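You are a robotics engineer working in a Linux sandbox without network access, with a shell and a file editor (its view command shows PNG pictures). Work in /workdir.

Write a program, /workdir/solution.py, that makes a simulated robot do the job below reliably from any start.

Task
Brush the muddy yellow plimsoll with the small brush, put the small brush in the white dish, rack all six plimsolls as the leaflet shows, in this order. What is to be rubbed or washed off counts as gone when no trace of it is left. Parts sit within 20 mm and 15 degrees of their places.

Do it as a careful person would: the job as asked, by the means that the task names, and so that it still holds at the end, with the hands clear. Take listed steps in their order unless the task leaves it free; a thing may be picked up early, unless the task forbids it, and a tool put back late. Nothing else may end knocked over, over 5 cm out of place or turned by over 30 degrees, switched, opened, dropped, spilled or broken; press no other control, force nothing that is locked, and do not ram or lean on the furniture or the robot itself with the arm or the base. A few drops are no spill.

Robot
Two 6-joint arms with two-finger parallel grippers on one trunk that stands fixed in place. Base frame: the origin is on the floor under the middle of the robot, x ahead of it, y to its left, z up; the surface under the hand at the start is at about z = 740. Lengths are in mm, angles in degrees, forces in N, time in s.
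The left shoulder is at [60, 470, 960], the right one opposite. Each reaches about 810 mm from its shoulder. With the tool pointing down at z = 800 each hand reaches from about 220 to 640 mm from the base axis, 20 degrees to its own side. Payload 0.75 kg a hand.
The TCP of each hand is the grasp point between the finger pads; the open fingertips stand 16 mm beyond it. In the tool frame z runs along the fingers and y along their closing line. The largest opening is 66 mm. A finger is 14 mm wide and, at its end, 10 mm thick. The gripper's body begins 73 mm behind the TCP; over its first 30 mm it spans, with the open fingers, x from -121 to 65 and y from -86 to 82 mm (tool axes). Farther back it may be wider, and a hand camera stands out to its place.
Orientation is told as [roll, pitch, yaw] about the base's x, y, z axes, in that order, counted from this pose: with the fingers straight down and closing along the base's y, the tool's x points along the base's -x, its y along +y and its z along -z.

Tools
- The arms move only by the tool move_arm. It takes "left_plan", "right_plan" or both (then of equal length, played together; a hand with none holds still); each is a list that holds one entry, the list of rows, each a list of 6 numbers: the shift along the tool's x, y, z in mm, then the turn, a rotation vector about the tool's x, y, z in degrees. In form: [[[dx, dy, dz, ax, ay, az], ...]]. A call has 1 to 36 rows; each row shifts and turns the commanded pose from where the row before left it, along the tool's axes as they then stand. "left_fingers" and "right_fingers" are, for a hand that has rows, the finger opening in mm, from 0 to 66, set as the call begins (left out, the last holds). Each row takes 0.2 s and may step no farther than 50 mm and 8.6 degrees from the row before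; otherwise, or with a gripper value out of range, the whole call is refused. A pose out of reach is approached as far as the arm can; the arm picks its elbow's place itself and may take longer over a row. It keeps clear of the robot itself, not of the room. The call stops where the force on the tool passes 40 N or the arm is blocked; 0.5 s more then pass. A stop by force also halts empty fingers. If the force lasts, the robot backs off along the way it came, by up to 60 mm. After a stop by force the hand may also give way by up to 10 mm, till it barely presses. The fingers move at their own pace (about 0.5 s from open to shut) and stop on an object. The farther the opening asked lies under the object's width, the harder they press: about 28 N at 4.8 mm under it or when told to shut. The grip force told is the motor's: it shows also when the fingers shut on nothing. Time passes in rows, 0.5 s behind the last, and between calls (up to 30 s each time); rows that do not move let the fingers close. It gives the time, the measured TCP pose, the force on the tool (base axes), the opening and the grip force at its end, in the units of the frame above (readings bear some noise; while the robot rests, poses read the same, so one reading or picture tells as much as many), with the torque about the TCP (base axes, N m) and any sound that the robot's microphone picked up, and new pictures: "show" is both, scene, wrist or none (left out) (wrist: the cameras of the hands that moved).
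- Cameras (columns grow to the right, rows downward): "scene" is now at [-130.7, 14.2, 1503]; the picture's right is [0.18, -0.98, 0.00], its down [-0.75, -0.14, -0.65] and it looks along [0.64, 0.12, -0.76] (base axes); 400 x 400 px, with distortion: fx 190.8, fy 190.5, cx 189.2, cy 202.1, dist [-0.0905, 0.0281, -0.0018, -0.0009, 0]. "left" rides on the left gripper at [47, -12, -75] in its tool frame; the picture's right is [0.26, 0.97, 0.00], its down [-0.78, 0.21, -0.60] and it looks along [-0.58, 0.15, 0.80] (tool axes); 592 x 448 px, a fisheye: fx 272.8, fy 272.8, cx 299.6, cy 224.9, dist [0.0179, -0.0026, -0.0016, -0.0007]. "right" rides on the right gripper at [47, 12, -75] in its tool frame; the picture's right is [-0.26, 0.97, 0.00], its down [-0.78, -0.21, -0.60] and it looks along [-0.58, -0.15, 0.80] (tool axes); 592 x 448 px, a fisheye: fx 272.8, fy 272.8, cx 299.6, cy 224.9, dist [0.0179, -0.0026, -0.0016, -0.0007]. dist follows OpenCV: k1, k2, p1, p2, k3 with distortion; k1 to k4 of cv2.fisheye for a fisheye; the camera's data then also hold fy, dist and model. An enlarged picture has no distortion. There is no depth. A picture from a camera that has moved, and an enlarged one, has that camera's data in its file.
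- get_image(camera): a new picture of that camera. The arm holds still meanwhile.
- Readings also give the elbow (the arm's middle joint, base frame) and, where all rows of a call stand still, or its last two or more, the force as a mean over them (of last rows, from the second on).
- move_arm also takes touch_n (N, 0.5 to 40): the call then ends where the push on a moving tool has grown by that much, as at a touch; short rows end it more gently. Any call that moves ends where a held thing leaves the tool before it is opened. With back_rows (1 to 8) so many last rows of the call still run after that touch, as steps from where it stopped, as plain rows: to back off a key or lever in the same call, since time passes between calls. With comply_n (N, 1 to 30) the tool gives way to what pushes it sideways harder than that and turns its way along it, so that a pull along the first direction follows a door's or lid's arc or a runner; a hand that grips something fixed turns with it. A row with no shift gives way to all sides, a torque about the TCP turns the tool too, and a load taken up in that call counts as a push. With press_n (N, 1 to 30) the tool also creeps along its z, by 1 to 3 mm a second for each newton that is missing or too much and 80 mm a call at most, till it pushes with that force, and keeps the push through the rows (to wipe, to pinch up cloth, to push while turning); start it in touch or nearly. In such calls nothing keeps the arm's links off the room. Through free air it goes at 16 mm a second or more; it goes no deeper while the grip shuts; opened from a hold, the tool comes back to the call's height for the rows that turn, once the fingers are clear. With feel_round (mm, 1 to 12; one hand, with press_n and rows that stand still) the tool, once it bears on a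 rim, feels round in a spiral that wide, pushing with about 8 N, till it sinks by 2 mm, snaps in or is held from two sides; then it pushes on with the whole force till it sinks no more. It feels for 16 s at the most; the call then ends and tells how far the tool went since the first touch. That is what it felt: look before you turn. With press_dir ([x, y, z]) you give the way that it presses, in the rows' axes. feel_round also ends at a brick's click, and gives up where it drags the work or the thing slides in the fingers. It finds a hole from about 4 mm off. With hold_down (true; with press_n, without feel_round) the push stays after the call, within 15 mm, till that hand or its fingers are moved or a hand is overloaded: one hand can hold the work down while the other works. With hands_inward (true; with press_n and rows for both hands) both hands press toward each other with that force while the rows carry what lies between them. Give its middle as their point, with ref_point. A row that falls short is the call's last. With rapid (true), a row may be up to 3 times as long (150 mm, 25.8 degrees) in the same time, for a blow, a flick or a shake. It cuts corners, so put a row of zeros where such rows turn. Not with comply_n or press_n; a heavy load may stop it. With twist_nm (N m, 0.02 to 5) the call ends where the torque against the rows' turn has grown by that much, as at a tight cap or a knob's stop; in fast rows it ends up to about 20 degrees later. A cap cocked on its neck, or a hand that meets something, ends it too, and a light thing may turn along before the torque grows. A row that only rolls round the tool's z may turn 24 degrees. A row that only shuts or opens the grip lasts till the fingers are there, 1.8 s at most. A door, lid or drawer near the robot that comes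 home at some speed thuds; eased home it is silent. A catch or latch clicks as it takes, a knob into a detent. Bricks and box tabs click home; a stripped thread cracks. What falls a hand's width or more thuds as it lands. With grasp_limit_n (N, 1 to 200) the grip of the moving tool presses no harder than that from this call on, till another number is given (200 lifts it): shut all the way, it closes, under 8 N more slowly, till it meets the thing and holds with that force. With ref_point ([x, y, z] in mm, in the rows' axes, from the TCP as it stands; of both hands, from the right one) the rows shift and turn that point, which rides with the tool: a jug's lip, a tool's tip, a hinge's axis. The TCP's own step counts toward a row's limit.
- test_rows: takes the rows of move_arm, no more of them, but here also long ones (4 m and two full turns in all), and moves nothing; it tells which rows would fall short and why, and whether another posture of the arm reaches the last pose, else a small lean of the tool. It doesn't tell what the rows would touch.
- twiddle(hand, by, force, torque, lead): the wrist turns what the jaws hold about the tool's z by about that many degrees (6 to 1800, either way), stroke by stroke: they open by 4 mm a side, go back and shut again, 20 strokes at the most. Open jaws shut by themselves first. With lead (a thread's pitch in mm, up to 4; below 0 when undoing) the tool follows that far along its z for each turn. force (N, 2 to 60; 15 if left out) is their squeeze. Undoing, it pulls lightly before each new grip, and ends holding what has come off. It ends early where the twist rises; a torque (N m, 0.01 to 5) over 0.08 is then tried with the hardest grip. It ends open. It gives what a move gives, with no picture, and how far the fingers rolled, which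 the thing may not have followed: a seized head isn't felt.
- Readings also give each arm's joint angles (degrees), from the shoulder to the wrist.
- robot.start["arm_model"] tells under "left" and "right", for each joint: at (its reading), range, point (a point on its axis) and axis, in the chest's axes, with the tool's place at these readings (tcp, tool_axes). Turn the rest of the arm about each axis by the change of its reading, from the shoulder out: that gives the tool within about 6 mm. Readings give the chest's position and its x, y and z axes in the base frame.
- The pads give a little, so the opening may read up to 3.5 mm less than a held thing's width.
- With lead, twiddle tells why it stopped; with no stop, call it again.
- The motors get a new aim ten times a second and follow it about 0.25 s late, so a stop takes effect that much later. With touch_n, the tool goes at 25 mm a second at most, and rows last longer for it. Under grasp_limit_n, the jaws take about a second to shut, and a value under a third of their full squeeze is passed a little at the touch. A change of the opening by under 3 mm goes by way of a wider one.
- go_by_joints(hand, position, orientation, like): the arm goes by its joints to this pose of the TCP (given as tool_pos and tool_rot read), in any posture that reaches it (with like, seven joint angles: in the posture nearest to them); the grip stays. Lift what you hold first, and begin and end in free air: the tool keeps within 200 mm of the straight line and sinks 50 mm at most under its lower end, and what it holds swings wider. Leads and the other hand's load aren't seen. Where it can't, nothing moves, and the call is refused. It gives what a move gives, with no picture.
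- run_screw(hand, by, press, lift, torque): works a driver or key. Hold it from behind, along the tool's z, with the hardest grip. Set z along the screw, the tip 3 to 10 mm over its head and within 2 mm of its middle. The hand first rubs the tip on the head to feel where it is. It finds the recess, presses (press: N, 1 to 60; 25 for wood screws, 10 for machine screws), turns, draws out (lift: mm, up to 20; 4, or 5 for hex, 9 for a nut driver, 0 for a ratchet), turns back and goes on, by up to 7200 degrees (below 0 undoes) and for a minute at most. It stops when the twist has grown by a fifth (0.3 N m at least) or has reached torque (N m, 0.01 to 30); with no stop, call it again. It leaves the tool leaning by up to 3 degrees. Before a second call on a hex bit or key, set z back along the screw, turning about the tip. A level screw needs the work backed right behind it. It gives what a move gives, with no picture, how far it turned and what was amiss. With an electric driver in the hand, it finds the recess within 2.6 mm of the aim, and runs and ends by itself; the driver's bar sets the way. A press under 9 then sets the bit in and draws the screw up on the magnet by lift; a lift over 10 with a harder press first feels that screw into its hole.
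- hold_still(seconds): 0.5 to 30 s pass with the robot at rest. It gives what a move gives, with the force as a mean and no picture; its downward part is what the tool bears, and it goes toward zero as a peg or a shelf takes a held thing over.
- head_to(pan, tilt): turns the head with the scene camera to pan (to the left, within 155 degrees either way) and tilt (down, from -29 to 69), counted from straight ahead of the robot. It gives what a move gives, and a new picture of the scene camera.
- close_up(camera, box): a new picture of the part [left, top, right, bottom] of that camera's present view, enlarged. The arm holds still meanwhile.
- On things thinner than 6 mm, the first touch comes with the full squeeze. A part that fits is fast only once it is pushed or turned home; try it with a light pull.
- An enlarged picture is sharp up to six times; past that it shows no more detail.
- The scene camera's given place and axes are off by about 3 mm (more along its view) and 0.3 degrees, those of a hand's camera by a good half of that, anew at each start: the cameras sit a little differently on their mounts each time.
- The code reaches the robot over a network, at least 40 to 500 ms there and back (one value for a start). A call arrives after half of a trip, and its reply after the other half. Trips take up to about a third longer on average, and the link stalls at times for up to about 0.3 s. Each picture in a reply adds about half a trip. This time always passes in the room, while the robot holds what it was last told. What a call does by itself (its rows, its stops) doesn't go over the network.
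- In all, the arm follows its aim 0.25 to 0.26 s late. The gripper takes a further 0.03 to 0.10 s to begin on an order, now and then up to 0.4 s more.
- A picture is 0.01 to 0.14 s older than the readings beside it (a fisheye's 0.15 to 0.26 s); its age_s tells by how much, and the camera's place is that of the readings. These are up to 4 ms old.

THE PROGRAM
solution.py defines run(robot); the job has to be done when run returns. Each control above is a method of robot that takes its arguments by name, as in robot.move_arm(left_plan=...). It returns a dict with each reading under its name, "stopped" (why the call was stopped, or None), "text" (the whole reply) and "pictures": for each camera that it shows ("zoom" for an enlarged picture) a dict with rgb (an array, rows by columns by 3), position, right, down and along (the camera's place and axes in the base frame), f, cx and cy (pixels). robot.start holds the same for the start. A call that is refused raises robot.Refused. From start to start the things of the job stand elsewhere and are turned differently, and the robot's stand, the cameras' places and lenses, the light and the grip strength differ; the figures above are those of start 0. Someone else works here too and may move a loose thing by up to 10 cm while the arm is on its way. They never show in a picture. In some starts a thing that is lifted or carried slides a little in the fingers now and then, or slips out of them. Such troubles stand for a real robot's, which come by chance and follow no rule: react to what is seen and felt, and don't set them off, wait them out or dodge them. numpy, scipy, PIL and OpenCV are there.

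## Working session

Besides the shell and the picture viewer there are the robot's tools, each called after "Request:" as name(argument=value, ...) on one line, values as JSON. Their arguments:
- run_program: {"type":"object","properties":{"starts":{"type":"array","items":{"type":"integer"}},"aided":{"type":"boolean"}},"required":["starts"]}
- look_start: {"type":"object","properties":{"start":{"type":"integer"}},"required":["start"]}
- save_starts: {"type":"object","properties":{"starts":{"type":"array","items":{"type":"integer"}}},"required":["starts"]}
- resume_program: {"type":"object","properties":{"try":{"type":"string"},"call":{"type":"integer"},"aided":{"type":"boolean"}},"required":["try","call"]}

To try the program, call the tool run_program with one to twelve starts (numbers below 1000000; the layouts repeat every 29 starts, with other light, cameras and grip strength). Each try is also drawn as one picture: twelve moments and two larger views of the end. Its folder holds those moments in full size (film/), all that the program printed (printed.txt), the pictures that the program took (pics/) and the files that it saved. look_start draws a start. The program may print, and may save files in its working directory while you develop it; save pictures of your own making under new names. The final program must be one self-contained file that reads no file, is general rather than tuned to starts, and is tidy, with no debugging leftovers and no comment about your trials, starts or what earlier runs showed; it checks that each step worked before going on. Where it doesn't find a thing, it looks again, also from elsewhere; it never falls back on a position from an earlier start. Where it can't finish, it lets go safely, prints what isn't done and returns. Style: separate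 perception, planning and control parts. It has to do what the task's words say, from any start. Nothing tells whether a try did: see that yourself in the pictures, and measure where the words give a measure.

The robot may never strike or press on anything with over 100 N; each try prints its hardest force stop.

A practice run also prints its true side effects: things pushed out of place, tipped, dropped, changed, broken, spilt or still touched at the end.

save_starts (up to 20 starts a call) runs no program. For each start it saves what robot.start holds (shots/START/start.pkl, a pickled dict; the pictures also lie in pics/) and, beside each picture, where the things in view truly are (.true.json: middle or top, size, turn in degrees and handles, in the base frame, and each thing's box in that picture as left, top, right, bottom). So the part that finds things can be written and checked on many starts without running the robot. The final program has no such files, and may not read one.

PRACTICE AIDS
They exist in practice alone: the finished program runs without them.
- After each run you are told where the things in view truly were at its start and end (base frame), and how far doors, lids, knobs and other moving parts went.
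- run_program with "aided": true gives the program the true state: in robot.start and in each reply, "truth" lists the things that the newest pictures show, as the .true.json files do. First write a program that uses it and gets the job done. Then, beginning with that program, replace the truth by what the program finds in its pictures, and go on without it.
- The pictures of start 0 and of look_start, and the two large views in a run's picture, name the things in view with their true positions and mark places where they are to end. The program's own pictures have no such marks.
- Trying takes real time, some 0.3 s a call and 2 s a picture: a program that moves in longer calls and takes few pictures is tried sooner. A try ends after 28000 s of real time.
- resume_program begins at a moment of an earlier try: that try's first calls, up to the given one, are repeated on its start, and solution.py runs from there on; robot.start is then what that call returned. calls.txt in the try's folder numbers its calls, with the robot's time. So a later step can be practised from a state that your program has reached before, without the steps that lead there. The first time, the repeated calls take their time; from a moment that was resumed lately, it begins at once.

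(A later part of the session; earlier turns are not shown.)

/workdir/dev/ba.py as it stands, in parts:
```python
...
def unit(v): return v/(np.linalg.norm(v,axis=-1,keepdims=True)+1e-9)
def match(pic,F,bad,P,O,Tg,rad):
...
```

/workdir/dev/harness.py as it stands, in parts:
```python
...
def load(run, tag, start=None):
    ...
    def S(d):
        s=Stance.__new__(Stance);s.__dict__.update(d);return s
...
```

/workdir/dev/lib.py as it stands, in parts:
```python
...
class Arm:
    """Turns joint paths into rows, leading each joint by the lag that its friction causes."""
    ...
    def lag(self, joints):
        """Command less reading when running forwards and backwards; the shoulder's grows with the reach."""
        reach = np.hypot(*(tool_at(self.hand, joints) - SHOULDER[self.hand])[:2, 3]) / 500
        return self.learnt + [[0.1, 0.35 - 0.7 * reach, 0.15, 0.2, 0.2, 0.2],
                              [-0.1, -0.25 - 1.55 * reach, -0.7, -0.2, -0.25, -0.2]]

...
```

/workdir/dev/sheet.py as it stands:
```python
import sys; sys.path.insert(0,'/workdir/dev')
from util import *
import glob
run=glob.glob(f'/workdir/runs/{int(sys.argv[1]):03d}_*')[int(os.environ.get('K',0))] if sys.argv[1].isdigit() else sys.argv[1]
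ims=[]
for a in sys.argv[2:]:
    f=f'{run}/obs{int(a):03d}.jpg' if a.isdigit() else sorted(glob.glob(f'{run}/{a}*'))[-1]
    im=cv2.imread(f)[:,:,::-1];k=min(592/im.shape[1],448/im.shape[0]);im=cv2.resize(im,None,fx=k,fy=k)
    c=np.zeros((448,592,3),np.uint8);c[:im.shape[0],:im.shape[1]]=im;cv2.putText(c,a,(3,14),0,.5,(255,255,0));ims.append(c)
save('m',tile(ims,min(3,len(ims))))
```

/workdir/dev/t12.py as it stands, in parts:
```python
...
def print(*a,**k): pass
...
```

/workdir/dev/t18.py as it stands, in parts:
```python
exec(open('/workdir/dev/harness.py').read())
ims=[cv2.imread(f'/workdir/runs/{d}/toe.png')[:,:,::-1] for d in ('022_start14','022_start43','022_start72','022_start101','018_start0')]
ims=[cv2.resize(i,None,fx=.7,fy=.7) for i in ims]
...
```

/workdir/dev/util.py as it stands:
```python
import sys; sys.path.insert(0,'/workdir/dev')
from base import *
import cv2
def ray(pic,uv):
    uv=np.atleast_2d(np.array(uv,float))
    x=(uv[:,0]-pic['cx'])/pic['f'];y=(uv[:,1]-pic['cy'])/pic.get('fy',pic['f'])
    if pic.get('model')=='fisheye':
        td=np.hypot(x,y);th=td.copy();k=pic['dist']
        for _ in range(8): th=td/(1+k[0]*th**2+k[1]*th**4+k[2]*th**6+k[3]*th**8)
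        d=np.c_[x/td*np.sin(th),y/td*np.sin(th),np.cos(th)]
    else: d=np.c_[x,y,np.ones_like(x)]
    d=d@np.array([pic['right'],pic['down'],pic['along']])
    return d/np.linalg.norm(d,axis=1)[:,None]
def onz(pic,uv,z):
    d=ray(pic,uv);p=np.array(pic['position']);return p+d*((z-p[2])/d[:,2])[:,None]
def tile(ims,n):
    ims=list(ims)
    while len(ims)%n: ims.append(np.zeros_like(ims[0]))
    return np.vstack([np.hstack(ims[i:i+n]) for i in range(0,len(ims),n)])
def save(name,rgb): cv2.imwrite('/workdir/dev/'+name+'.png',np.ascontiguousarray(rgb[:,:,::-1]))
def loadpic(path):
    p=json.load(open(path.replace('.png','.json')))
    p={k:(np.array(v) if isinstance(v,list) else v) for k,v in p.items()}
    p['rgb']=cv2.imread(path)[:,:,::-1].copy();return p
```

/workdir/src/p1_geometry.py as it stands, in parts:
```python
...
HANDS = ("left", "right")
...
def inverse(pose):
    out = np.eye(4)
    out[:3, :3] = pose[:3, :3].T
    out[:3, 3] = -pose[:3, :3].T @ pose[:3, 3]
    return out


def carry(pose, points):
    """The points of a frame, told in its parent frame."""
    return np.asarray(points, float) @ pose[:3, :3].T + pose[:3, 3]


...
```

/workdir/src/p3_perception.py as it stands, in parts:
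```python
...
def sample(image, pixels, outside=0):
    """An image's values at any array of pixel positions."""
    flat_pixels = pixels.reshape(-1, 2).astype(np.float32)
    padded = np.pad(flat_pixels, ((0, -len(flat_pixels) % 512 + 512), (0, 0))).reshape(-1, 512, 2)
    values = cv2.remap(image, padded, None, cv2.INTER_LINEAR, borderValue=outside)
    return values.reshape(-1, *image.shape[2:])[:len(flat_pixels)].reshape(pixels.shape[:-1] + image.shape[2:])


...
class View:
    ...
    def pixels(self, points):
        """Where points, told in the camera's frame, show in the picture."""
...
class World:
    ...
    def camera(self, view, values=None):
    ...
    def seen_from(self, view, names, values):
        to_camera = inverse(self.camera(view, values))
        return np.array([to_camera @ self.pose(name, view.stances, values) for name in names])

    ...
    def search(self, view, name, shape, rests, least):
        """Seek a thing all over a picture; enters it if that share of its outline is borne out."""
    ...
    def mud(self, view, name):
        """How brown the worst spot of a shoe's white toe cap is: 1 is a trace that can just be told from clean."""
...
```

```bash
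cd /workdir; grep -nE -A60 "^LEG rbp from \(319" runs/023_start12/printed.txt | cut -c1-220
```

```text
738:LEG rbp from (319,430,-0 y-24 t0) left cost 4.1 final False to (275,-0,0 y-135 t0) grasp x -38 axis [ 0.  0. -1.] [7s]
739-  #363 t1067 right rows 29 pos [255.0, -567.9, 1083.1] F [4.9, -2.3, 2.6] w 51.4 g 0.1 
740-     miss [1.2 0.3 1.1] q [-27. -28. 112.  -0.  94. -31.] run [-72.3 -69.7  56.8   0.2  14.2 107.3] lag [ 1.38 -0.13 -0.04 -0.92  0.61  1.82]
741-  #364 t1070 left rows 14 pos [292.2, 439.0, 837.6] F [1.6, 0.6, 4.2] w 55.2 g 0.1 
742-     miss [-0.8  1.3  0.9] q [  7.  -5. 144.   1.  40. -16.] run [ 40.3  20.3  34.9   0.7 -54.1  15.9] lag [ 0.47  0.43 -0.17  0.06 -0.6  -0.06]
743-  #365 t1071 left rows 1 pos [292.0, 439.0, 837.4] F [0.9, 0.5, 2.7] w 55.2 g 0.0 
744-  obs 131 left lrp:14/16 rbp:85/85
745-  #366 t1074 left rows 7 pos [292.1, 436.6, 804.5] F [1.3, 0.4, 3.2] w 55.2 g 0.0 
746-     miss [-0.   0.3 -0.1] q [  8.   2. 145.   1.  32. -15.] run [ 0.7  6.7  1.9  0.1 -8.9  0.7] lag [ 0.37  0.16  0.03  0.17 -0.73  0.35]
747-  #367 t1075 left rows 1 pos [292.0, 436.6, 804.4] F [1.0, -0.5, 3.6] w 55.2 g 0.0 
748-  obs 132 left lrp:21/22 rbp:87/87
749-  #368 t1078 left rows 7 pos [291.9, 436.9, 766.0] F [1.7, 0.9, 2.8] w 55.2 g 0.0 
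750-     miss [-0.2  0.1 -0.4] q [  8.  11. 147.   2.  21. -15.] run [  0.    8.8   1.1   0.2 -10.2   0.2] lag [ 0.45  0.15 -0.09 -0.23 -0.48  0.64]
751-  #369 t1080 left rows 4 pos [291.7, 436.9, 765.7] F [-1.1, 0.7, 5.9] w 40.1 g 33.1 
752-  #370 t1082 left rows 10 pos [291.2, 436.5, 836.0] F [-0.5, -0.3, -8.1] w 31.3 g 33.6 
753-     miss [-0.2  0.6  0. ] q [  8.  -5. 144.   1.  40. -15.] run [  0.  -15.7  -2.4  -0.3  18.2   0.4] lag [ 0.33 -1.02 -0.83  0.02 -0.23 -0.09]
754-  #371 t1083 left rows 1 pos [291.4, 436.4, 836.2] F [0.3, 0.8, -7.3] w 31.2 g 33.0 
755-  obs 133 left rbp:6/54 grip [0. 0. 0. 0. 0. 0.]
756-NEAR obs133 rbp least 0.62 True (309,432,41 y-23 t12) [1.2s]
757-  obs 134 left rbp:60/68 grip [ 1.4 -0.  -2.  -0.4 -1.9  0.2]
758-  #372 t1091 left rows 23 pos [308.2, 16.9, 862.5] F [-3.3, 5.5, 0.9] w 30.8 g 33.1 
759-     miss [-0.5 -0.8 -0.7] q [ 57.  36.  75.  12.  66. -82.] run [ 49.3  56.8 -69.3  10.7  -1.1 -67.2] lag [ 0.24 -0.18 -1.03 -0.01 -0.11 -0.11]
760-  #373 t1092 left rows 1 pos [308.2, 16.8, 862.5] F [-4.0, 5.2, 1.5] w 30.8 g 33.2 
761-  obs 135 left rack:37/43 leaflet:0/13 dish:21/21 ryp:20/20 lbp:36/41 rbp:13/72 brush:12/12 grip [ 1.4  0.  -1.9 -0.4 -1.9  0.2]
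762-NEAR obs135 rbp least 0.62 False (275,-1,69 y-135 t0) [1.2s]
763-trouble: the right blue plimsoll can't be made out in the left hand
764-  #374 t1098 left rows 19 pos [346.4, 344.2, 921.2] F [-5.3, 0.3, -0.8] w 0.1 g 25.6 stopped in row 15 (left hand): the held thing left the tool; the commanded pose is now the measured one
765-trouble: the left arm stopped: stopped in row 15 (left hand): the held thing left the tool; the commanded pose is now the measured one
766-the right blue plimsoll has slipped out of the left hand
767-  #375 t1104 left rows 23 pos [261.6, 593.0, 1087.8] F [2.6, 1.0, -4.3] w 65.9 g 0.1 
768-     miss [ 2.8 -1.9  3.5] q [-32. -25. 109.   1.  93. -31.] run [-50.8 -24.3  -8.9  -8.9  27.7  89.8] lag [-0.47 -0.49 -0.7  -0.64  0.35 -0.25]
769-  obs 136 scene dish:94/94 brush:37/60
770-  obs 137 scene rack:68/77 lrp:97/97 rrp:100/103 lyp:54/56
771-  obs 138 scene rack:69/77 lrp:97/97 rrp:100/103 lyp:55/57
772-  obs 139 scene rack:112/118 lrp:60/60 rrp:100/103 lyp:88/93 ryp:78/78 lbp:44/44
773-  obs 140 scene rack:112/118 lrp:60/60 rrp:100/103 lyp:87/92 ryp:78/78 lbp:44/44
774-  obs 141 scene rack:110/110 lyp:52/52 ryp:77/78 lbp:93/93
775-  obs 142 scene dish:94/94 brush:50/60
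776-  search 13 scene rbp none [1.5s]
777-  #381 t1115 left rows 14 pos [331.6, 306.8, 967.6] F [0.5, 0.9, 4.5] w 65.9 g 0.1 
778-     miss [ 4.7 -4.1  4.2] q [ 31.  -6. 115.   1.  69.   2.] run [ 62.3  18.1   7.5   0.2 -24.1  32.4] lag [-0.13 -0.37  1.27  0.36 -0.59 -0.68]
779-  #382 t1116 left rows 1 pos [331.5, 306.9, 967.4] F [0.0, 0.9, 2.5] w 65.9 g 0.0 
780-  obs 143 left rack:33/39 leaflet:13/19 lrp:95/97 rrp:71/77 lyp:33/33
781-  search 14 left rbp none [1.7s]
782-  #383 t1121 left rows 11 pos [330.4, 309.4, 928.8] F [-0.1, -0.9, 3.5] w 65.9 g 0.1 
783-     miss [ 3.3 -1.5  0.5] q [ 30.  -4. 120.   1.  62.  51.] run [-0.4  2.3  5.5  0.4 -7.2 49.4] lag [-0.23 -0.45  1.05  0.2  -0.12  0.05]
784-  #384 t1122 left rows 1 pos [330.3, 309.5, 928.6] F [0.3, -1.0, 2.6] w 65.9 g 0.0 
785-  obs 144 left rack:35/36 leaflet:10/12
786-  search 15 left rbp none [0.6s]
787-  #385 t1128 left rows 18 pos [327.4, 311.8, 927.9] F [4.9, -2.7, -1.0] w 65.9 g 0.1 
788-     miss [ 0.3  0.9 -0.4] q [ 30.  -4. 121.   1.  62. -48.] run [ -0.   -0.3   0.4   0.2   0.4 -99.6] lag [-0.18 -1.21  0.99  0.26 -0.21 -0.93]
789-  #386 t1129 left rows 1 pos [327.3, 311.8, 927.8] F [5.1, -1.8, -0.7] w 65.9 g 0.0 
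790-  obs 145 left rack:89/109 dish:50/50 lrp:26/26 rrp:49/56 lyp:61/82 ryp:52/70 lbp:58/65 brush:59/60
791-  search 16 left rbp (473,-71,63 y-6 t0) [3.8s]
792-STOCK rack(476,56,0 y0 t0) leaflet(630,119,0 y5 t0) dish(529,-407,0 y-24 t1) lrp(473,253,62 y-2 t0) rrp(478,182,62 y0 t0) lyp(477,93,62 y1 t0) ryp(478,19,62 y-0 t1) lbp(475,-71,62 y0 t0) brush(531,-408,3 y-23 t0) rbp
793-LEG rbp from (473,-71,63 y-6 t0) right cost 2.4 final True to (477,-146,63 y0 t0) grasp x -38 axis [-0.  0. -1.] [0s]
794-  #387 t1138 left rows 15 pos [260.8, 592.0, 1086.3] F [1.9, 0.3, -4.4] w 65.9 g 0.1 
795-     miss [ 1.6 -2.9  2.2] q [-32. -25. 109.   1.  93. -31.] run [-62.8 -20.5 -11.3  -0.1  31.3  16.4] lag [-0.43 -0.38 -0.7  -0.42  0.17 -0.41]
796-  #388 t1144 right rows 28 pos [439.8, -67.2, 899.8] F [-9.5, -10.6, -0.8] w 54.9 g 0.0 
797-     miss [0.1 1.4 3.3] q [  47.   44.   53.   -2.   81. -131.] run [ 73.8  72.  -59.1  -1.8 -12.3 -99.8] lag [ 0.01  0.56 -0.86  0.48  0.29 -0.15]
798-  #389 t1145 right rows 1 pos [439.9, -67.1, 899.9] F [-10.0, -10.9, 0.0] w 54.9 g 0.1 
```

View /workdir/runs/023_start12/film.png

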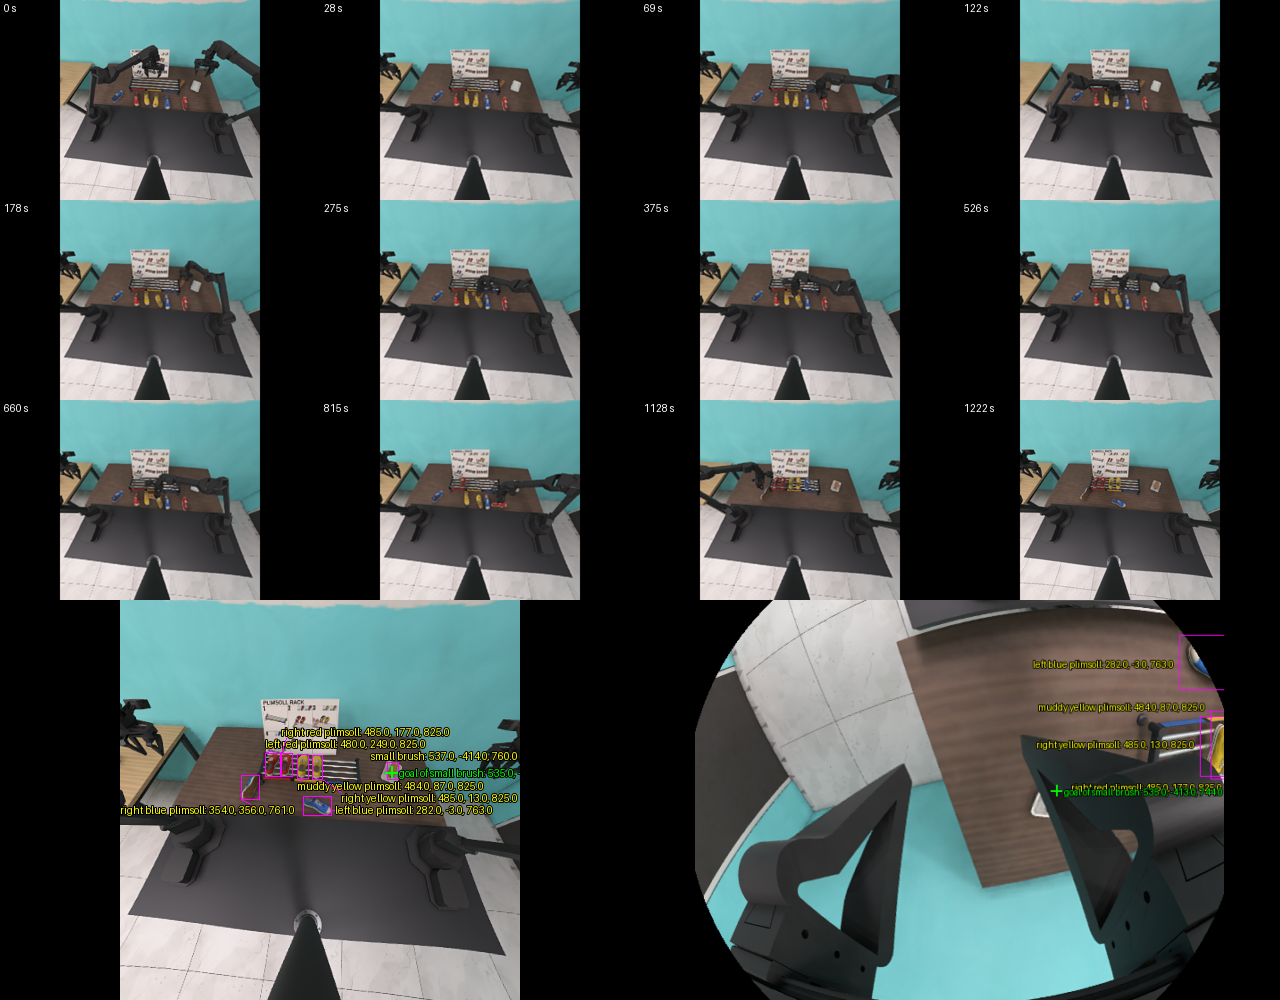

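```bash
cd /workdir; python dev/sheet.py runs/023_start12 132 133 134 135 139 143 144 145 138
```

```text
(no output)
```

View /workdir/dev/m.png

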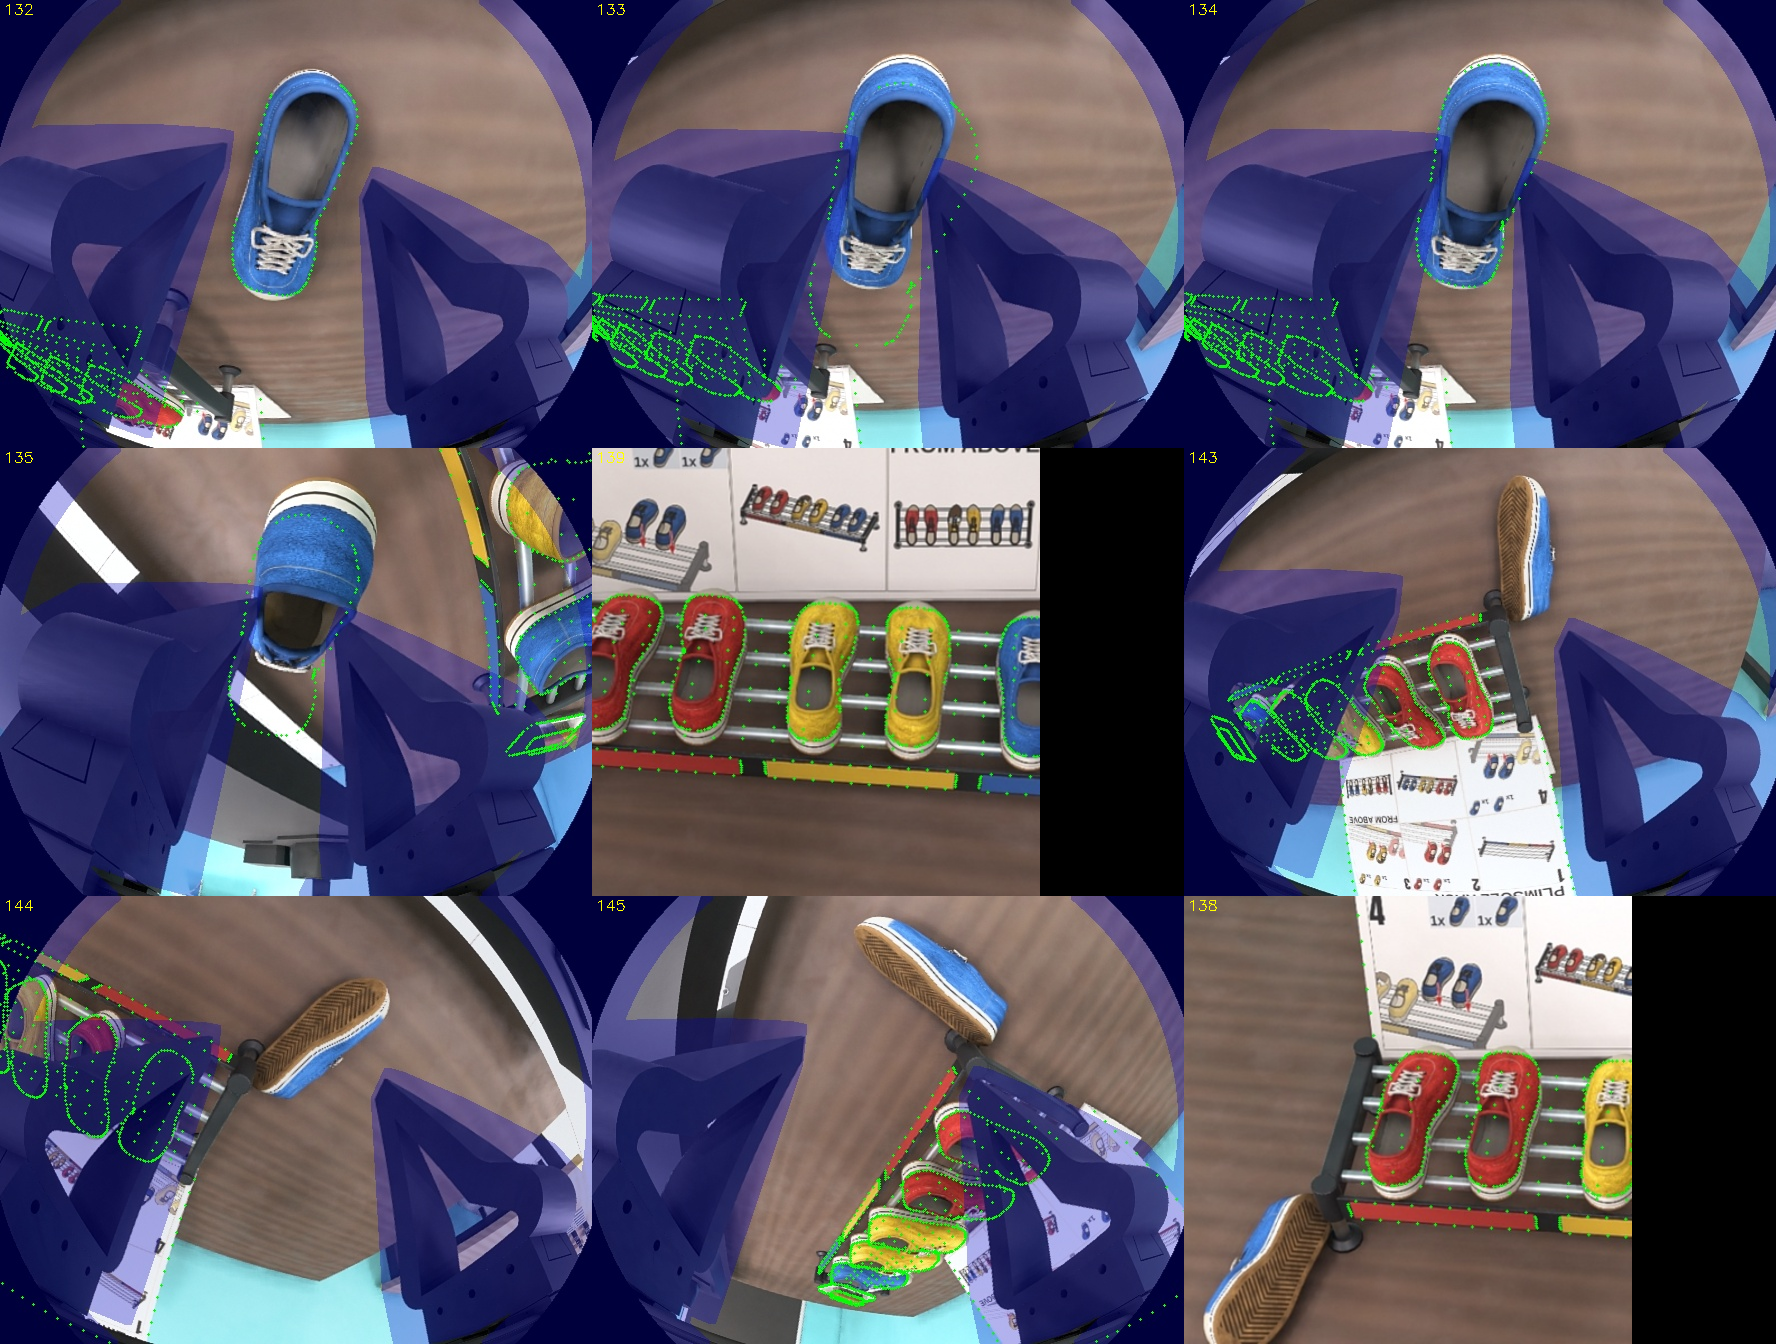

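```bash
cd /workdir; cat > dev/toes.py <<'E'
import sys,glob,cv2,numpy as np
rows=[]
for d in sorted(sum((glob.glob(f'/workdir/runs/{a}*') for a in sys.argv[1:]),[])):
    im=cv2.imread(d+'/toe.png')
    if im is None: continue
    n=im.shape[1]//464
    muds=[l.split()[1] for l in open(d+'/printed.txt') if l.startswith('MUD')]
    ts=[cv2.resize(im[:,464*i+120:464*(i+1)],None,fx=.5,fy=.5,interpolation=cv2.INTER_AREA) for i in range(n)]
    for t,m in zip(ts,muds): cv2.putText(t,m,(2,228),0,.5,(255,255,255))
    cv2.putText(ts[0],d.split('/')[-1],(2,14),0,.5,(255,255,255))
    for i in range(0,n,9):
        r=ts[i:i+9];r+=[0*r[0]]*(9-len(r));rows.append(np.hstack(r))
cv2.imwrite('/workdir/dev/m.png',np.vstack(rows))
E
python dev/toes.py 023; grep -A14 -m3 "^SCRUB" runs/023_start12/printed.txt | grep -E "SCRUB|miss|MUD" | cut -c1-160
```

```text
SCRUB right depth 3.5 bearing -118 contact 0.0 hold 13
     miss [-4.1  4.9  4.5] q [ 56.  50.  55.   9.  73. 145.] run [ -6.1  10.4 -11.4   1.6   2.6  -6.1] lag [-0.31  0.3  -0.06  1.2  -0.3  -0.37]
     miss [-2.2  2.7  3. ] q [ 55.  51.  59.  10.  68. 144.] run [-1.1  1.5  3.9  1.8 -5.7 -1.5] lag [-0.31  0.52  0.36  1.09 -0.33 -0.38]
     miss [-1.   0.8  0.8] q [ 55.  51.  59.  10.  67. 144.] run [-0.4  0.3  0.1  0.3 -0.  -0.1] lag [-0.35  0.4   0.27  1.25 -0.23 -0.34]
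     miss [ 0.5 -0.7  3.3] q [ 55.  52.  60.  11.  65. 144.] run [-0.3  1.5  0.4  0.5 -1.7 -0.4] lag [-0.07  0.88 -0.23  1.06 -0.09 -0.47]
     miss [1.1 1.8 3.4] q [ 55.  52.  60.  10.  65. 144.] run [-0.8 -3.5  6.7  0.3 -3.  -1.6] lag [-0.22 -1.07  0.42  1.22 -0.11 -0.41]
     miss [-1.1  0.9  0.2] q [ 55.  49.  58.  11.  71. 145.] run [-0.1 -3.3 -1.7 -0.1  5.5  1.1] lag [-0.28 -1.16 -0.9   0.95  0.47  0.18]
SCRUB right depth 3.5 bearing -118 contact 12.0 hold 31
     miss [ 0.9 -1.4  2.5] q [ 55.  48.  59.  10.  73. -36.] run [  8.2  25.9 -47.3   3.1  14.2 105.8] lag [ 0.09  0.57 -0.69  0.88 -0.05 -0.1 ]
     miss [2.3 0.3 3.7] q [ 55.  51.  58.  10.  70. -36.] run [ 0.2  3.  -0.1  0.2 -2.4 -0.3] lag [ 0.19  0.5  -0.37  0.9  -0.08 -0.29]
     miss [0.9 0.  1.8] q [ 55.  51.  59.  10.  70. -36.] run [ 0.2  0.2  0.3  0.  -0.2  0.3] lag [ 0.13  0.44  0.14  0.77 -0.    0.29]
     miss [0.5 0.3 2.8] q [ 55.  52.  59.  10.  68. -36.] run [ 0.1  1.5  0.5  0.  -1.8 -0.1] lag [ 0.14  0.61  0.02  0.81  0.04 -0.27]
     miss [0.4 0.4 1.5] q [ 55.  52.  59.   9.  69. -36.] run [-0.8 -3.6  6.8  0.2 -3.  -1.5] lag [-0.32 -1.31  0.53  1.22 -0.38 -0.67]
     miss [0.1 0.7 1.6] q [ 55.  49.  57.  10.  74. -35.] run [-0.1 -3.5 -1.6 -0.   5.   1.1] lag [-0.27 -1.17 -0.57  0.99  0.08 -0.04]
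SCRUB right depth 3.5 bearing -118 contact 12.0 hold 32
     miss [ 0.7 -1.1  2.8] q [ 55.  48.  58.  10.  73. -36.] run [-7.6  1.6  3.9  1.  -3.9 -8.8] lag [-0.15  0.9  -0.5   1.02  0.36 -0.17]
     miss [2.  0.5 3.4] q [ 55.  51.  57.  10.  72. -36.] run [ 0.1  3.5 -0.6  0.1 -1.8  0.1] lag [ 0.04  0.43 -0.37  0.89 -0.03  0.15]
     miss [1.9 0.6 3.1] q [ 55.  51.  57.  10.  72. -36.] run [ 0.2  0.2  0.4 -0.1 -0.2  0.3] lag [ 0.14  0.39  0.19  0.92 -0.11  0.13]
     miss [1.3 1.  5.1] q [ 55.  52.  58.  10.  70. -37.] run [ 0.1  1.5  0.9  0.2 -2.  -0.3] lag [ 0.21  0.84 -0.29  0.84  0.2  -0.13]
     miss [0.9 0.8 1.9] q [ 55.  53.  57.  10.  70. -36.] run [-0.8 -3.7  7.1  0.2 -3.1 -1.5] lag [-0.18 -1.32  0.29  0.98 -0.25 -0.39]
     miss [ 1.  -0.5  0. ] q [ 55.  49.  56.  10.  75. -35.] run [ 0.  -3.5 -1.6 -0.2  5.   1.2] lag [-0.01 -1.11 -1.04  0.26  0.37  0.26]
```

View /workdir/dev/m.png

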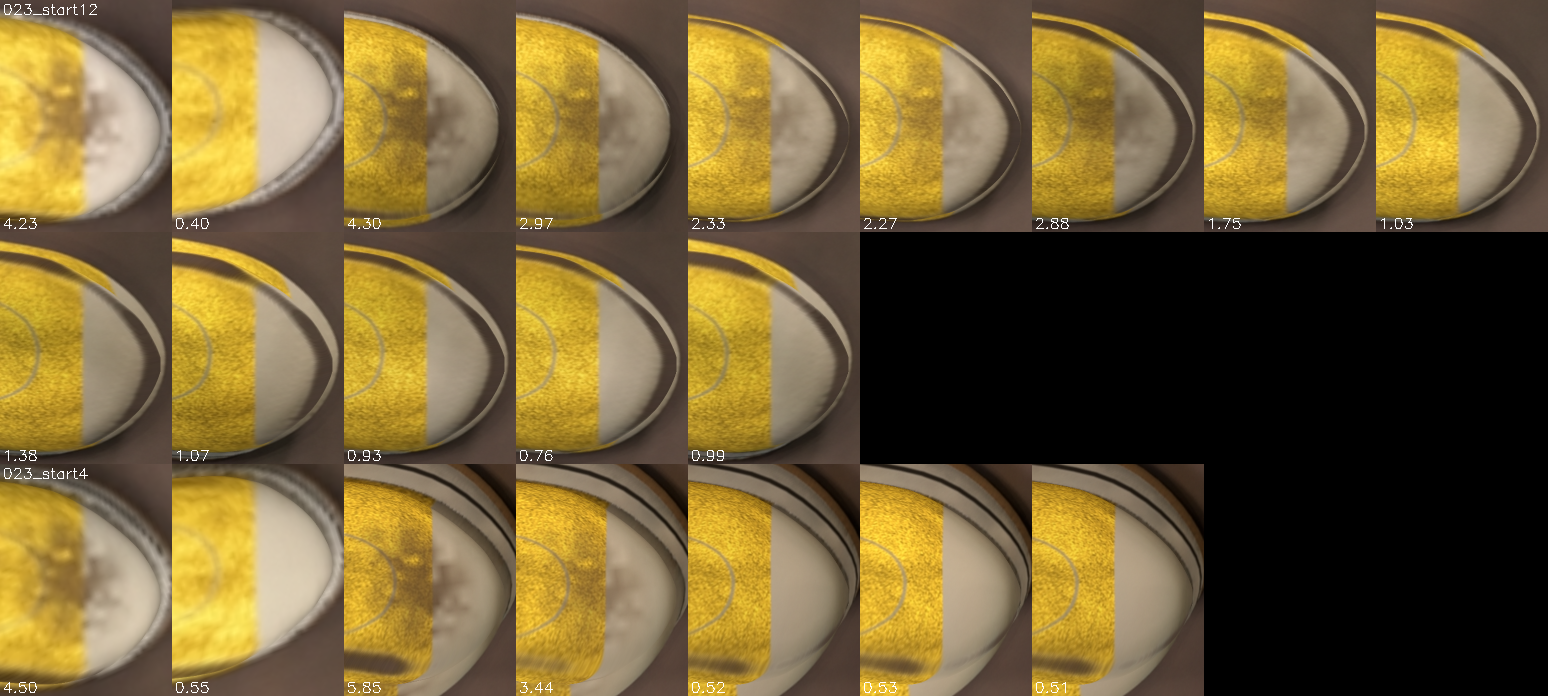

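```bash
cd /workdir; cat > dev/t22.py <<'E'
exec(open('/workdir/dev/harness.py').read())
import re,os
def measures(w,v,name):
    shoe=w.things[name].shape
    x, y = np.meshgrid(np.arange(52, 72, 0.25), np.arange(-22, 22, 0.25))
    points = np.stack([x, y, griddata(shoe.toe[:, :2], shoe.toe[:, Z], (x, y), fill_value=13)], -1)
    toe = sample(v.rgb, v.pixels(carry(w.seen_from(v, [name], w.values)[0], points)))
    L=np.log(cv2.GaussianBlur(toe.astype(np.float32), (0, 0), 2.5) + 4)
    cap = (x > 58) & (np.hypot(x - 54, y + 3 * shoe.side) < 13)
    out=[w.mud(v,name)]
    X_,Y_=x[cap]-60,y[cap]
    for A in (np.c_[X_*0+1,X_,Y_],np.c_[X_*0+1,X_,Y_,X_**2,X_*Y_,Y_**2]):
        for ch in (L[...,1],L[...,0]-L[...,1],L[...,0]-L[...,2]):
            z=ch[cap];out.append(1000*np.std(z-A@np.linalg.lstsq(A,z,rcond=None)[0]))
    eye=inverse(w.seen_from(v,[name],w.values)[0])[:3,3]
    return np.array(out),unit(eye-(60,0,25))
for d in sorted(glob.glob('/workdir/runs/0[12]*')):
    run,start=int(d.split('/')[-1][:3]),int(d.split('start')[1])
    if run<18 or not os.path.exists(d+'/printed.txt'): continue
    last=None
    for l in open(d+'/printed.txt'):
        m=re.match(r'  obs (\d+)',l)
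        if m: last=int(m[1])
        if l.startswith('MUD'):
            w,v=load(run,last,start);n='right yellow plimsoll' if 'ryp' in l else 'left yellow plimsoll'
            o,e=measures(w,v,n);print(run,start,v.camera[0],o,e.round(2))
E
OMP_NUM_THREADS=1 python dev/t22.py
cat > dev/t23.py <<'E'
exec(open('/workdir/dev/harness.py').read())
np.set_printoptions(precision=2,suppress=True,linewidth=190)
for d in sorted(glob.glob('/workdir/runs/02[13]*')+glob.glob('/workdir/runs/018*')):
    L=pickle.load(open(d+'/lags.pkl','rb'))
    for h in HANDS:
        a=Arm(h);rows=[(r,l,a.lag(q)) for hh,q,r,l,o in L if hh==h]
        if len(rows)<10: continue
        R=np.array([r for r,_,_ in rows]);S=np.array([l-m for _,l,m in rows])
        f=[S[R[:,j]>.8,0,j] for j in range(6)];b=[S[R[:,j]<-.8,1,j] for j in range(6)]
        print(d[-11:],h[0],'fw',np.array([np.median(v) for v in f]),np.array([np.std(v) for v in f]),'bw',np.array([np.median(v) for v in b]),np.array([np.std(v) for v in b]))
E
OMP_NUM_THREADS=1 python dev/t23.py
```

```text
18 0 r [0.3 9.9 2.2 2.6 2.8 2.1 2.5] [-0.2  0.6  0.8]
18 0 l [0.5 8.5 2.7 3.  3.5 2.3 2.7] [-0.1  0.1  1. ]
21 27 r [ 0.5 10.1  3.1  3.1  4.9  2.5  2.2] [-0.2  0.6  0.8]
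21 27 r [ 0.5 13.   1.8  3.1  5.9  1.6  2.6] [0.  0.4 0.9]
21 6 l [  7.2 181.5  26.   18.   90.6  15.6  12.2] [-0.1 -0.2  1. ]
22 101 r [ 6.7 93.3 22.1 45.9 76.9 17.8 34.5] [0.3 0.2 0.9]
22 101 r [ 4.9 81.5 18.2 35.8 65.  13.6 25. ] [0.4 0.2 0.9]
22 101 r [ 4.1 70.6 15.  28.6 54.8 11.7 19.9] [0.4 0.2 0.9]
22 14 r [ 6.2 87.8 22.6 44.1 70.6 17.  30.9] [0.3 0.2 0.9]
22 14 r [ 5.2 74.5 17.  31.9 60.5 14.7 24.5] [0.3 0.2 0.9]
22 43 r [ 6.2 89.4 21.  44.  73.9 16.4 33.1] [0.3 0.2 0.9]
22 43 r [ 5.  75.3 18.3 35.1 59.3 13.5 23.7] [0.3 0.2 0.9]
22 43 r [ 4.2 62.4 14.8 30.  52.1 11.3 21.2] [0.3 0.2 0.9]
22 43 r [ 2.5 48.1  9.  17.6 41.2  8.1 13.8] [0.3 0.2 0.9]
22 72 r [ 6.4 89.6 23.7 43.3 70.8 17.3 31.5] [0.3 0.2 0.9]
23 12 s [ 4.4 80.7 15.2 31.5 61.7 12.7 23.9] [0.5 0.  0.9]
23 12 s [0.5 7.  3.5 7.3 3.2 3.5 6. ] [0.5 0.  0.9]
23 12 r [  4.5 104.1  19.   35.7  70.7  12.7  26.2] [-0.1  0.2  1. ]
23 12 r [ 3.1 82.1 14.4 26.1 54.  10.  18.5] [-0.1  0.2  1. ]
23 12 r [ 2.5 60.8 10.4 24.6 44.6  7.9 18.2] [-0.4 -0.   0.9]
23 12 r [ 2.3 58.2  9.9 22.9 42.2  8.1 17.2] [-0.4 -0.   0.9]
23 12 r [ 3.2 77.  13.7 23.7 55.8  9.2 17.5] [-0.5 -0.1  0.9]
23 12 r [ 1.6 57.3  8.2 19.5 40.8  5.4 12.2] [-0.5 -0.1  0.9]
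23 12 r [ 1.1 11.4  3.7  4.7 10.5  2.8  3.7] [-0.5 -0.1  0.9]
23 12 r [ 1.3 22.5  3.5  6.6 12.8  3.2  4.7] [-0.5 -0.1  0.8]
23 12 r [ 1.1 11.9  3.7  4.8  5.4  3.5  4.5] [-0.6 -0.2  0.8]
23 12 r [ 1.  16.7  3.2  5.1 11.2  2.2  3.7] [-0.5 -0.1  0.9]
23 12 r [ 0.8 21.7  3.4  4.4  8.3  2.5  3.2] [-0.5 -0.1  0.9]
23 12 r [ 1.1 12.9  3.3  4.5  6.1  2.8  4.2] [-0.5 -0.2  0.8]
23 4 s [ 4.6 82.9 15.5 35.  61.7 11.1 26.4] [0.5 0.2 0.8]
23 4 s [ 0.8  5.8  4.4 10.8  3.7  3.9  7.6] [0.5 0.2 0.8]
23 4 l [  6.2 112.9  23.6  45.6  72.3  15.   29.9] [0.4 0.7 0.6]
23 4 l [ 3.4 68.9 13.6 29.8 43.5  8.8 19.7] [0.4 0.7 0.6]
23 4 l [ 0.7 13.3  3.2  3.8  5.1  2.9  3. ] [0.4 0.7 0.6]
23 4 l [ 1.  13.1  3.1  3.7  5.   2.5  2.4] [0.4 0.7 0.6]
23 4 l [ 0.7 14.7  3.2  3.9  5.2  2.6  2.8] [0.4 0.7 0.6]
/018_start0 l fw [-0.06 -0.09 -0.14 -0.14  0.02 -0.1 ] [0.11 0.21 0.29 0.21 0.18 0.19] bw [-0.1  -0.31 -0.03  0.09  0.11  0.02] [0.15 0.36 0.22 0.19 0.24 0.21]
/018_start0 r fw [ 0.01  0.13 -0.12 -0.17 -0.12  0.04] [0.08 0.31 0.5  0.45 0.34 0.56] bw [ 0.14 -0.08 -0.   -0.05 -0.06 -0.04] [0.62 0.32 0.5  0.11 0.32 0.33]
021_start12 r fw [ 0.3   0.56  0.29  0.08 -0.22 -0.2 ] [0.17 0.55 0.39 0.6  0.42 0.3 ] bw [ 0.07  0.4   0.28  0.07 -0.1  -0.25] [0.35 0.37 1.02 0.25 0.24 0.27]
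021_start27 l fw [ 0.02  0.08 -0.18 -0.1  -0.02  0.09] [0.1  0.24 0.44 0.16 0.2  0.19] bw [ 0.12 -0.08 -0.33  0.02  0.04  0.16] [0.24 0.23 0.29 0.11 0.28 0.27]
021_start27 r fw [ 0.07  0.16 -0.15 -0.04 -0.14 -0.1 ] [0.09 0.18 0.3  0.37 0.25 0.37] bw [-0.1   0.03 -0.14  0.07 -0.07 -0.07] [0.19 0.23 0.33 0.38 0.23 0.36]
/021_start4 l fw [ 0.15 -0.43  0.18 -0.26 -0.13 -0.08] [0.14 0.22 0.25 0.29 0.23 0.27] bw [-0.05 -0.6   0.41 -0.13 -0.15  0.02] [0.18 0.26 0.22 0.27 0.23 0.34]
/021_start4 r fw [ 0.12  0.14 -0.04 -1.35  0.09  0.33] [0.09 0.36 0.87 0.   0.43 0.59] bw [ 1.18 -0.2   0.09 -0.29  0.07  0.13] [0.84 0.32 0.59 0.   0.36 0.58]
/021_start6 l fw [ 0.03 -0.29 -0.15 -0.    0.14 -0.06] [0.19 0.25 0.35 0.25 0.28 0.44] bw [ 0.04 -0.36 -0.03  0.23  0.19  0.17] [0.16 0.28 0.67 0.33 0.42 0.3 ]
/021_start6 r fw [-0.08  0.53 -1.13 -0.02  0.4  -0.08] [0.13 0.38 0.68 0.36 0.38 0.27] bw [-0.09  0.2  -0.96 -0.05  0.72  0.12] [0.26 0.25 0.61 0.16 0.44 0.36]
023_start12 l fw [ 0.14  0.08 -0.31 -0.21 -0.24 -0.1 ] [0.16 0.22 0.44 0.16 0.19 0.37] bw [ 0.11 -0.04 -0.23 -0.18  0.08  0.09] [0.22 0.3  0.2  0.18 0.27 0.24]
023_start12 r fw [-0.05  1.06 -0.23  0.92  0.18 -0.14] [0.11 0.34 0.38 0.49 0.27 0.51] bw [-0.08  0.82 -0.22  0.74  0.39 -0.16] [0.62 0.2  0.32 0.62 0.28 0.53]
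/023_start4 l fw [-0.07 -0.17 -0.24 -0.46  0.02  0.  ] [0.19 0.23 0.25 0.27 0.39 0.33] bw [ 0.13 -0.23 -0.   -0.15  0.11  0.45] [0.12 0.34 0.51 0.07 0.19 0.36]
/023_start4 r fw [ 0.06  0.76 -0.22  0.49  0.1   0.06] [0.07 0.52 0.2  0.   0.17 0.67] bw [ 0.8   0.81 -0.05   nan  0.25  0.02] [0.67 0.31 0.56  nan 0.34 0.31]
numpy/_core/fromnumeric.py:3860: RuntimeWarning: Mean of empty slice.
  return _methods._mean(a, axis=axis, dtype=dtype,
numpy/_core/_methods.py:144: RuntimeWarning: invalid value encountered in scalar divide
  ret = ret.dtype.type(ret / rcount)
numpy/_core/_methods.py:222: RuntimeWarning: Degrees of freedom <= 0 for slice
  ret = _var(a, axis=axis, dtype=dtype, out=out, ddof=ddof,
numpy/_core/_methods.py:180: RuntimeWarning: invalid value encountered in divide
  arrmean = um.true_divide(arrmean, div, out=arrmean,
numpy/_core/_methods.py:214: RuntimeWarning: invalid value encountered in scalar divide
  ret = ret.dtype.type(ret / rcount)
```

```bash
cd /workdir; cat > dev/slips.py <<'E'
import re,glob,sys
for d in sorted(sum((glob.glob(f'/workdir/runs/{a}*') for a in sys.argv[1:]),[])):
    last={};what='';print('==',d.split('/')[-1]);picks=0
    for l in open(d+'/printed.txt'):
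        if l.startswith('LEG'): what=' '.join(l.split()[1:2])+' '+l[l.index('grasp'):].strip() if 'grasp' in l else l.strip()
        m=re.match(r'  #(\d+) t(\d+) (\w+) rows (\d+) pos \[(.*?)\].* w ([\d.]+) g ([\d.]+)(.*)',l)
        if m:
            h,wd,g=m[3],float(m[6]),float(m[7])
            if g>10 and h in last and abs(last[h][0]-wd)>.8: print(f'  pick {picks} call {m[1]} ({int(m[1])-last[h][1]} after grip) {h} {what}: {last[h][0]} -> {wd} z {m[5].split(",")[2]}',m[8][:20])
            if g>10:
                if h not in last: picks+=1
                last[h]=wd,last.get(h,(0,int(m[1])))[1]
            else: last.pop(h,None)
        m=re.search(r'obs (\d+) .* grip \[(.*)\]',l)
        if m:
            v=[float(x) for x in m[2].split()]
            if max(map(abs,v))>6 and not flag: print('    obs',m[1],'grip',v,what[:6])
            flag=max(map(abs,v))>6
        elif l.startswith('LEG'): flag=False
        if l.startswith('NEAR') and 'True' in l: print('   ',l.strip())
    print('  picks',picks)
E
python dev/slips.py 015 016 018 019 020 021 023 2>&1 | cut -c1-170
```

```text
== 015_start0
  picks 1
== 016_start0
  picks 3
== 018_start0
  pick 7 call 238 (3 after grip) left lyp grasp x -38 axis [-0.  0. -1.] [0s]: 40.2 -> 39.0 z  899.1  
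  pick 10 call 288 (1 after grip) left rbp grasp x -25 axis [-0.  0. -1.] [4s]: 42.5 -> 0.0 z  836.1  stopped in row 10 (
  pick 11 call 304 (3 after grip) left rbp grasp x -25 axis [-0.  0. -1.] [6s]: 42.2 -> 38.1 z  923.4  
  picks 11
== 019_start0
  picks 0
== 020_start0
  picks 0
== 021_start12
    obs 95 grip [6.1, 2.2, -2.7, 2.7, 0.9, -0.9] brush 
    obs 109 grip [9.0, 2.4, -2.4, 2.8, 0.2, -1.3] brush 
  picks 1
== 021_start27
  pick 7 call 193 (1 after grip) left ryp grasp x -25 axis [ 0.  0. -1.] [0s]: 41.2 -> 39.8 z  839.4  
  picks 10
== 021_start4
  pick 1 call 35 (3 after grip) right brush grasp x 40 axis [-0.  0. -1.] [15s]: 35.1 -> 0.1 z  871.3  stopped in row 8 (r
    obs 28 grip [6.7, 1.7, -3.4, -1.2, -2.9, -0.5] brush 
    obs 37 grip [2.7, 0.2, 0.4, 0.3, -6.4, -0.0] brush 
    obs 46 grip [2.7, 0.1, -0.2, 0.3, -7.1, -0.2] brush 
    obs 60 grip [4.1, -0.0, -8.5, -0.4, -11.7, -0.3] brush 
    obs 72 grip [5.8, -0.1, -7.3, -0.4, -16.6, -0.4] brush 
    obs 83 grip [5.8, 0.1, -6.7, -1.1, -17.3, -0.5] brush 
    obs 93 grip [5.0, -0.2, -7.1, -0.5, -17.5, -0.1] brush 
    obs 104 grip [5.3, 0.1, -6.7, -0.4, -18.3, -0.0] brush 
  picks 3
== 021_start6
    obs 39 grip [1.7, -0.9, 6.1, 2.3, -2.3, 0.8] brush 
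    obs 42 grip [1.6, -0.9, 6.2, 2.4, -1.8, 0.8] brush 
    obs 74 grip [0.8, -0.2, 5.0, 0.8, -6.4, 0.1] brush 
    obs 78 grip [3.3, -0.4, 8.4, 1.3, -12.6, -0.3] brush 
    obs 98 grip [0.4, -1.0, -1.2, 0.1, 7.0, -0.2] brush 
    obs 107 grip [-1.0, -1.2, -1.3, -1.1, 10.6, 0.9] brush 
    obs 122 grip [-4.4, -0.9, -5.3, -1.1, 17.8, -0.1] brush 
  picks 4
== 023_start12
  pick 2 call 55 (2 after grip) right brush grasp x 30 axis [-0.2  0.  -1. ] [11s]: 35.3 -> 0.0 z  819.7  stopped in row 10 (
    obs 60 grip [4.2, -1.8, -5.1, 0.7, -8.3, -0.3] brush 
    NEAR obs69 brush least 0.80 True (270,-176,27 y22 t4) [1.1s]
    obs 79 grip [0.2, -0.6, -6.1, 0.5, -4.9, 0.7] brush 
    NEAR obs95 lrp least 0.80 True (291,-257,71 y0 t3) [1.1s]
  pick 9 call 297 (3 after grip) left ryp grasp x -25 axis [ 0.  0. -1.] [6s]: 42.4 -> 38.1 z  836.5  
    NEAR obs109 ryp least 0.68 True (275,125,63 y93 t1) [1.0s]
  pick 13 call 370 (1 after grip) left rbp grasp x -38 axis [ 0.  0. -1.] [7s]: 40.1 -> 31.3 z  836.0  
    NEAR obs133 rbp least 0.62 True (309,432,41 y-23 t12) [1.2s]
  pick 13 call 374 (5 after grip) left rbp grasp x -38 axis [ 0.  0. -1.] [7s]: 30.8 -> 0.1 z  921.2  stopped in row 15 (
  picks 14
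== 023_start4
  pick 2 call 55 (1 after grip) right brush grasp x 40 axis [-0.  0. -1.] [11s]: 35.3 -> 0.0 z  823.0  stopped in row 10 (
  picks 4
```

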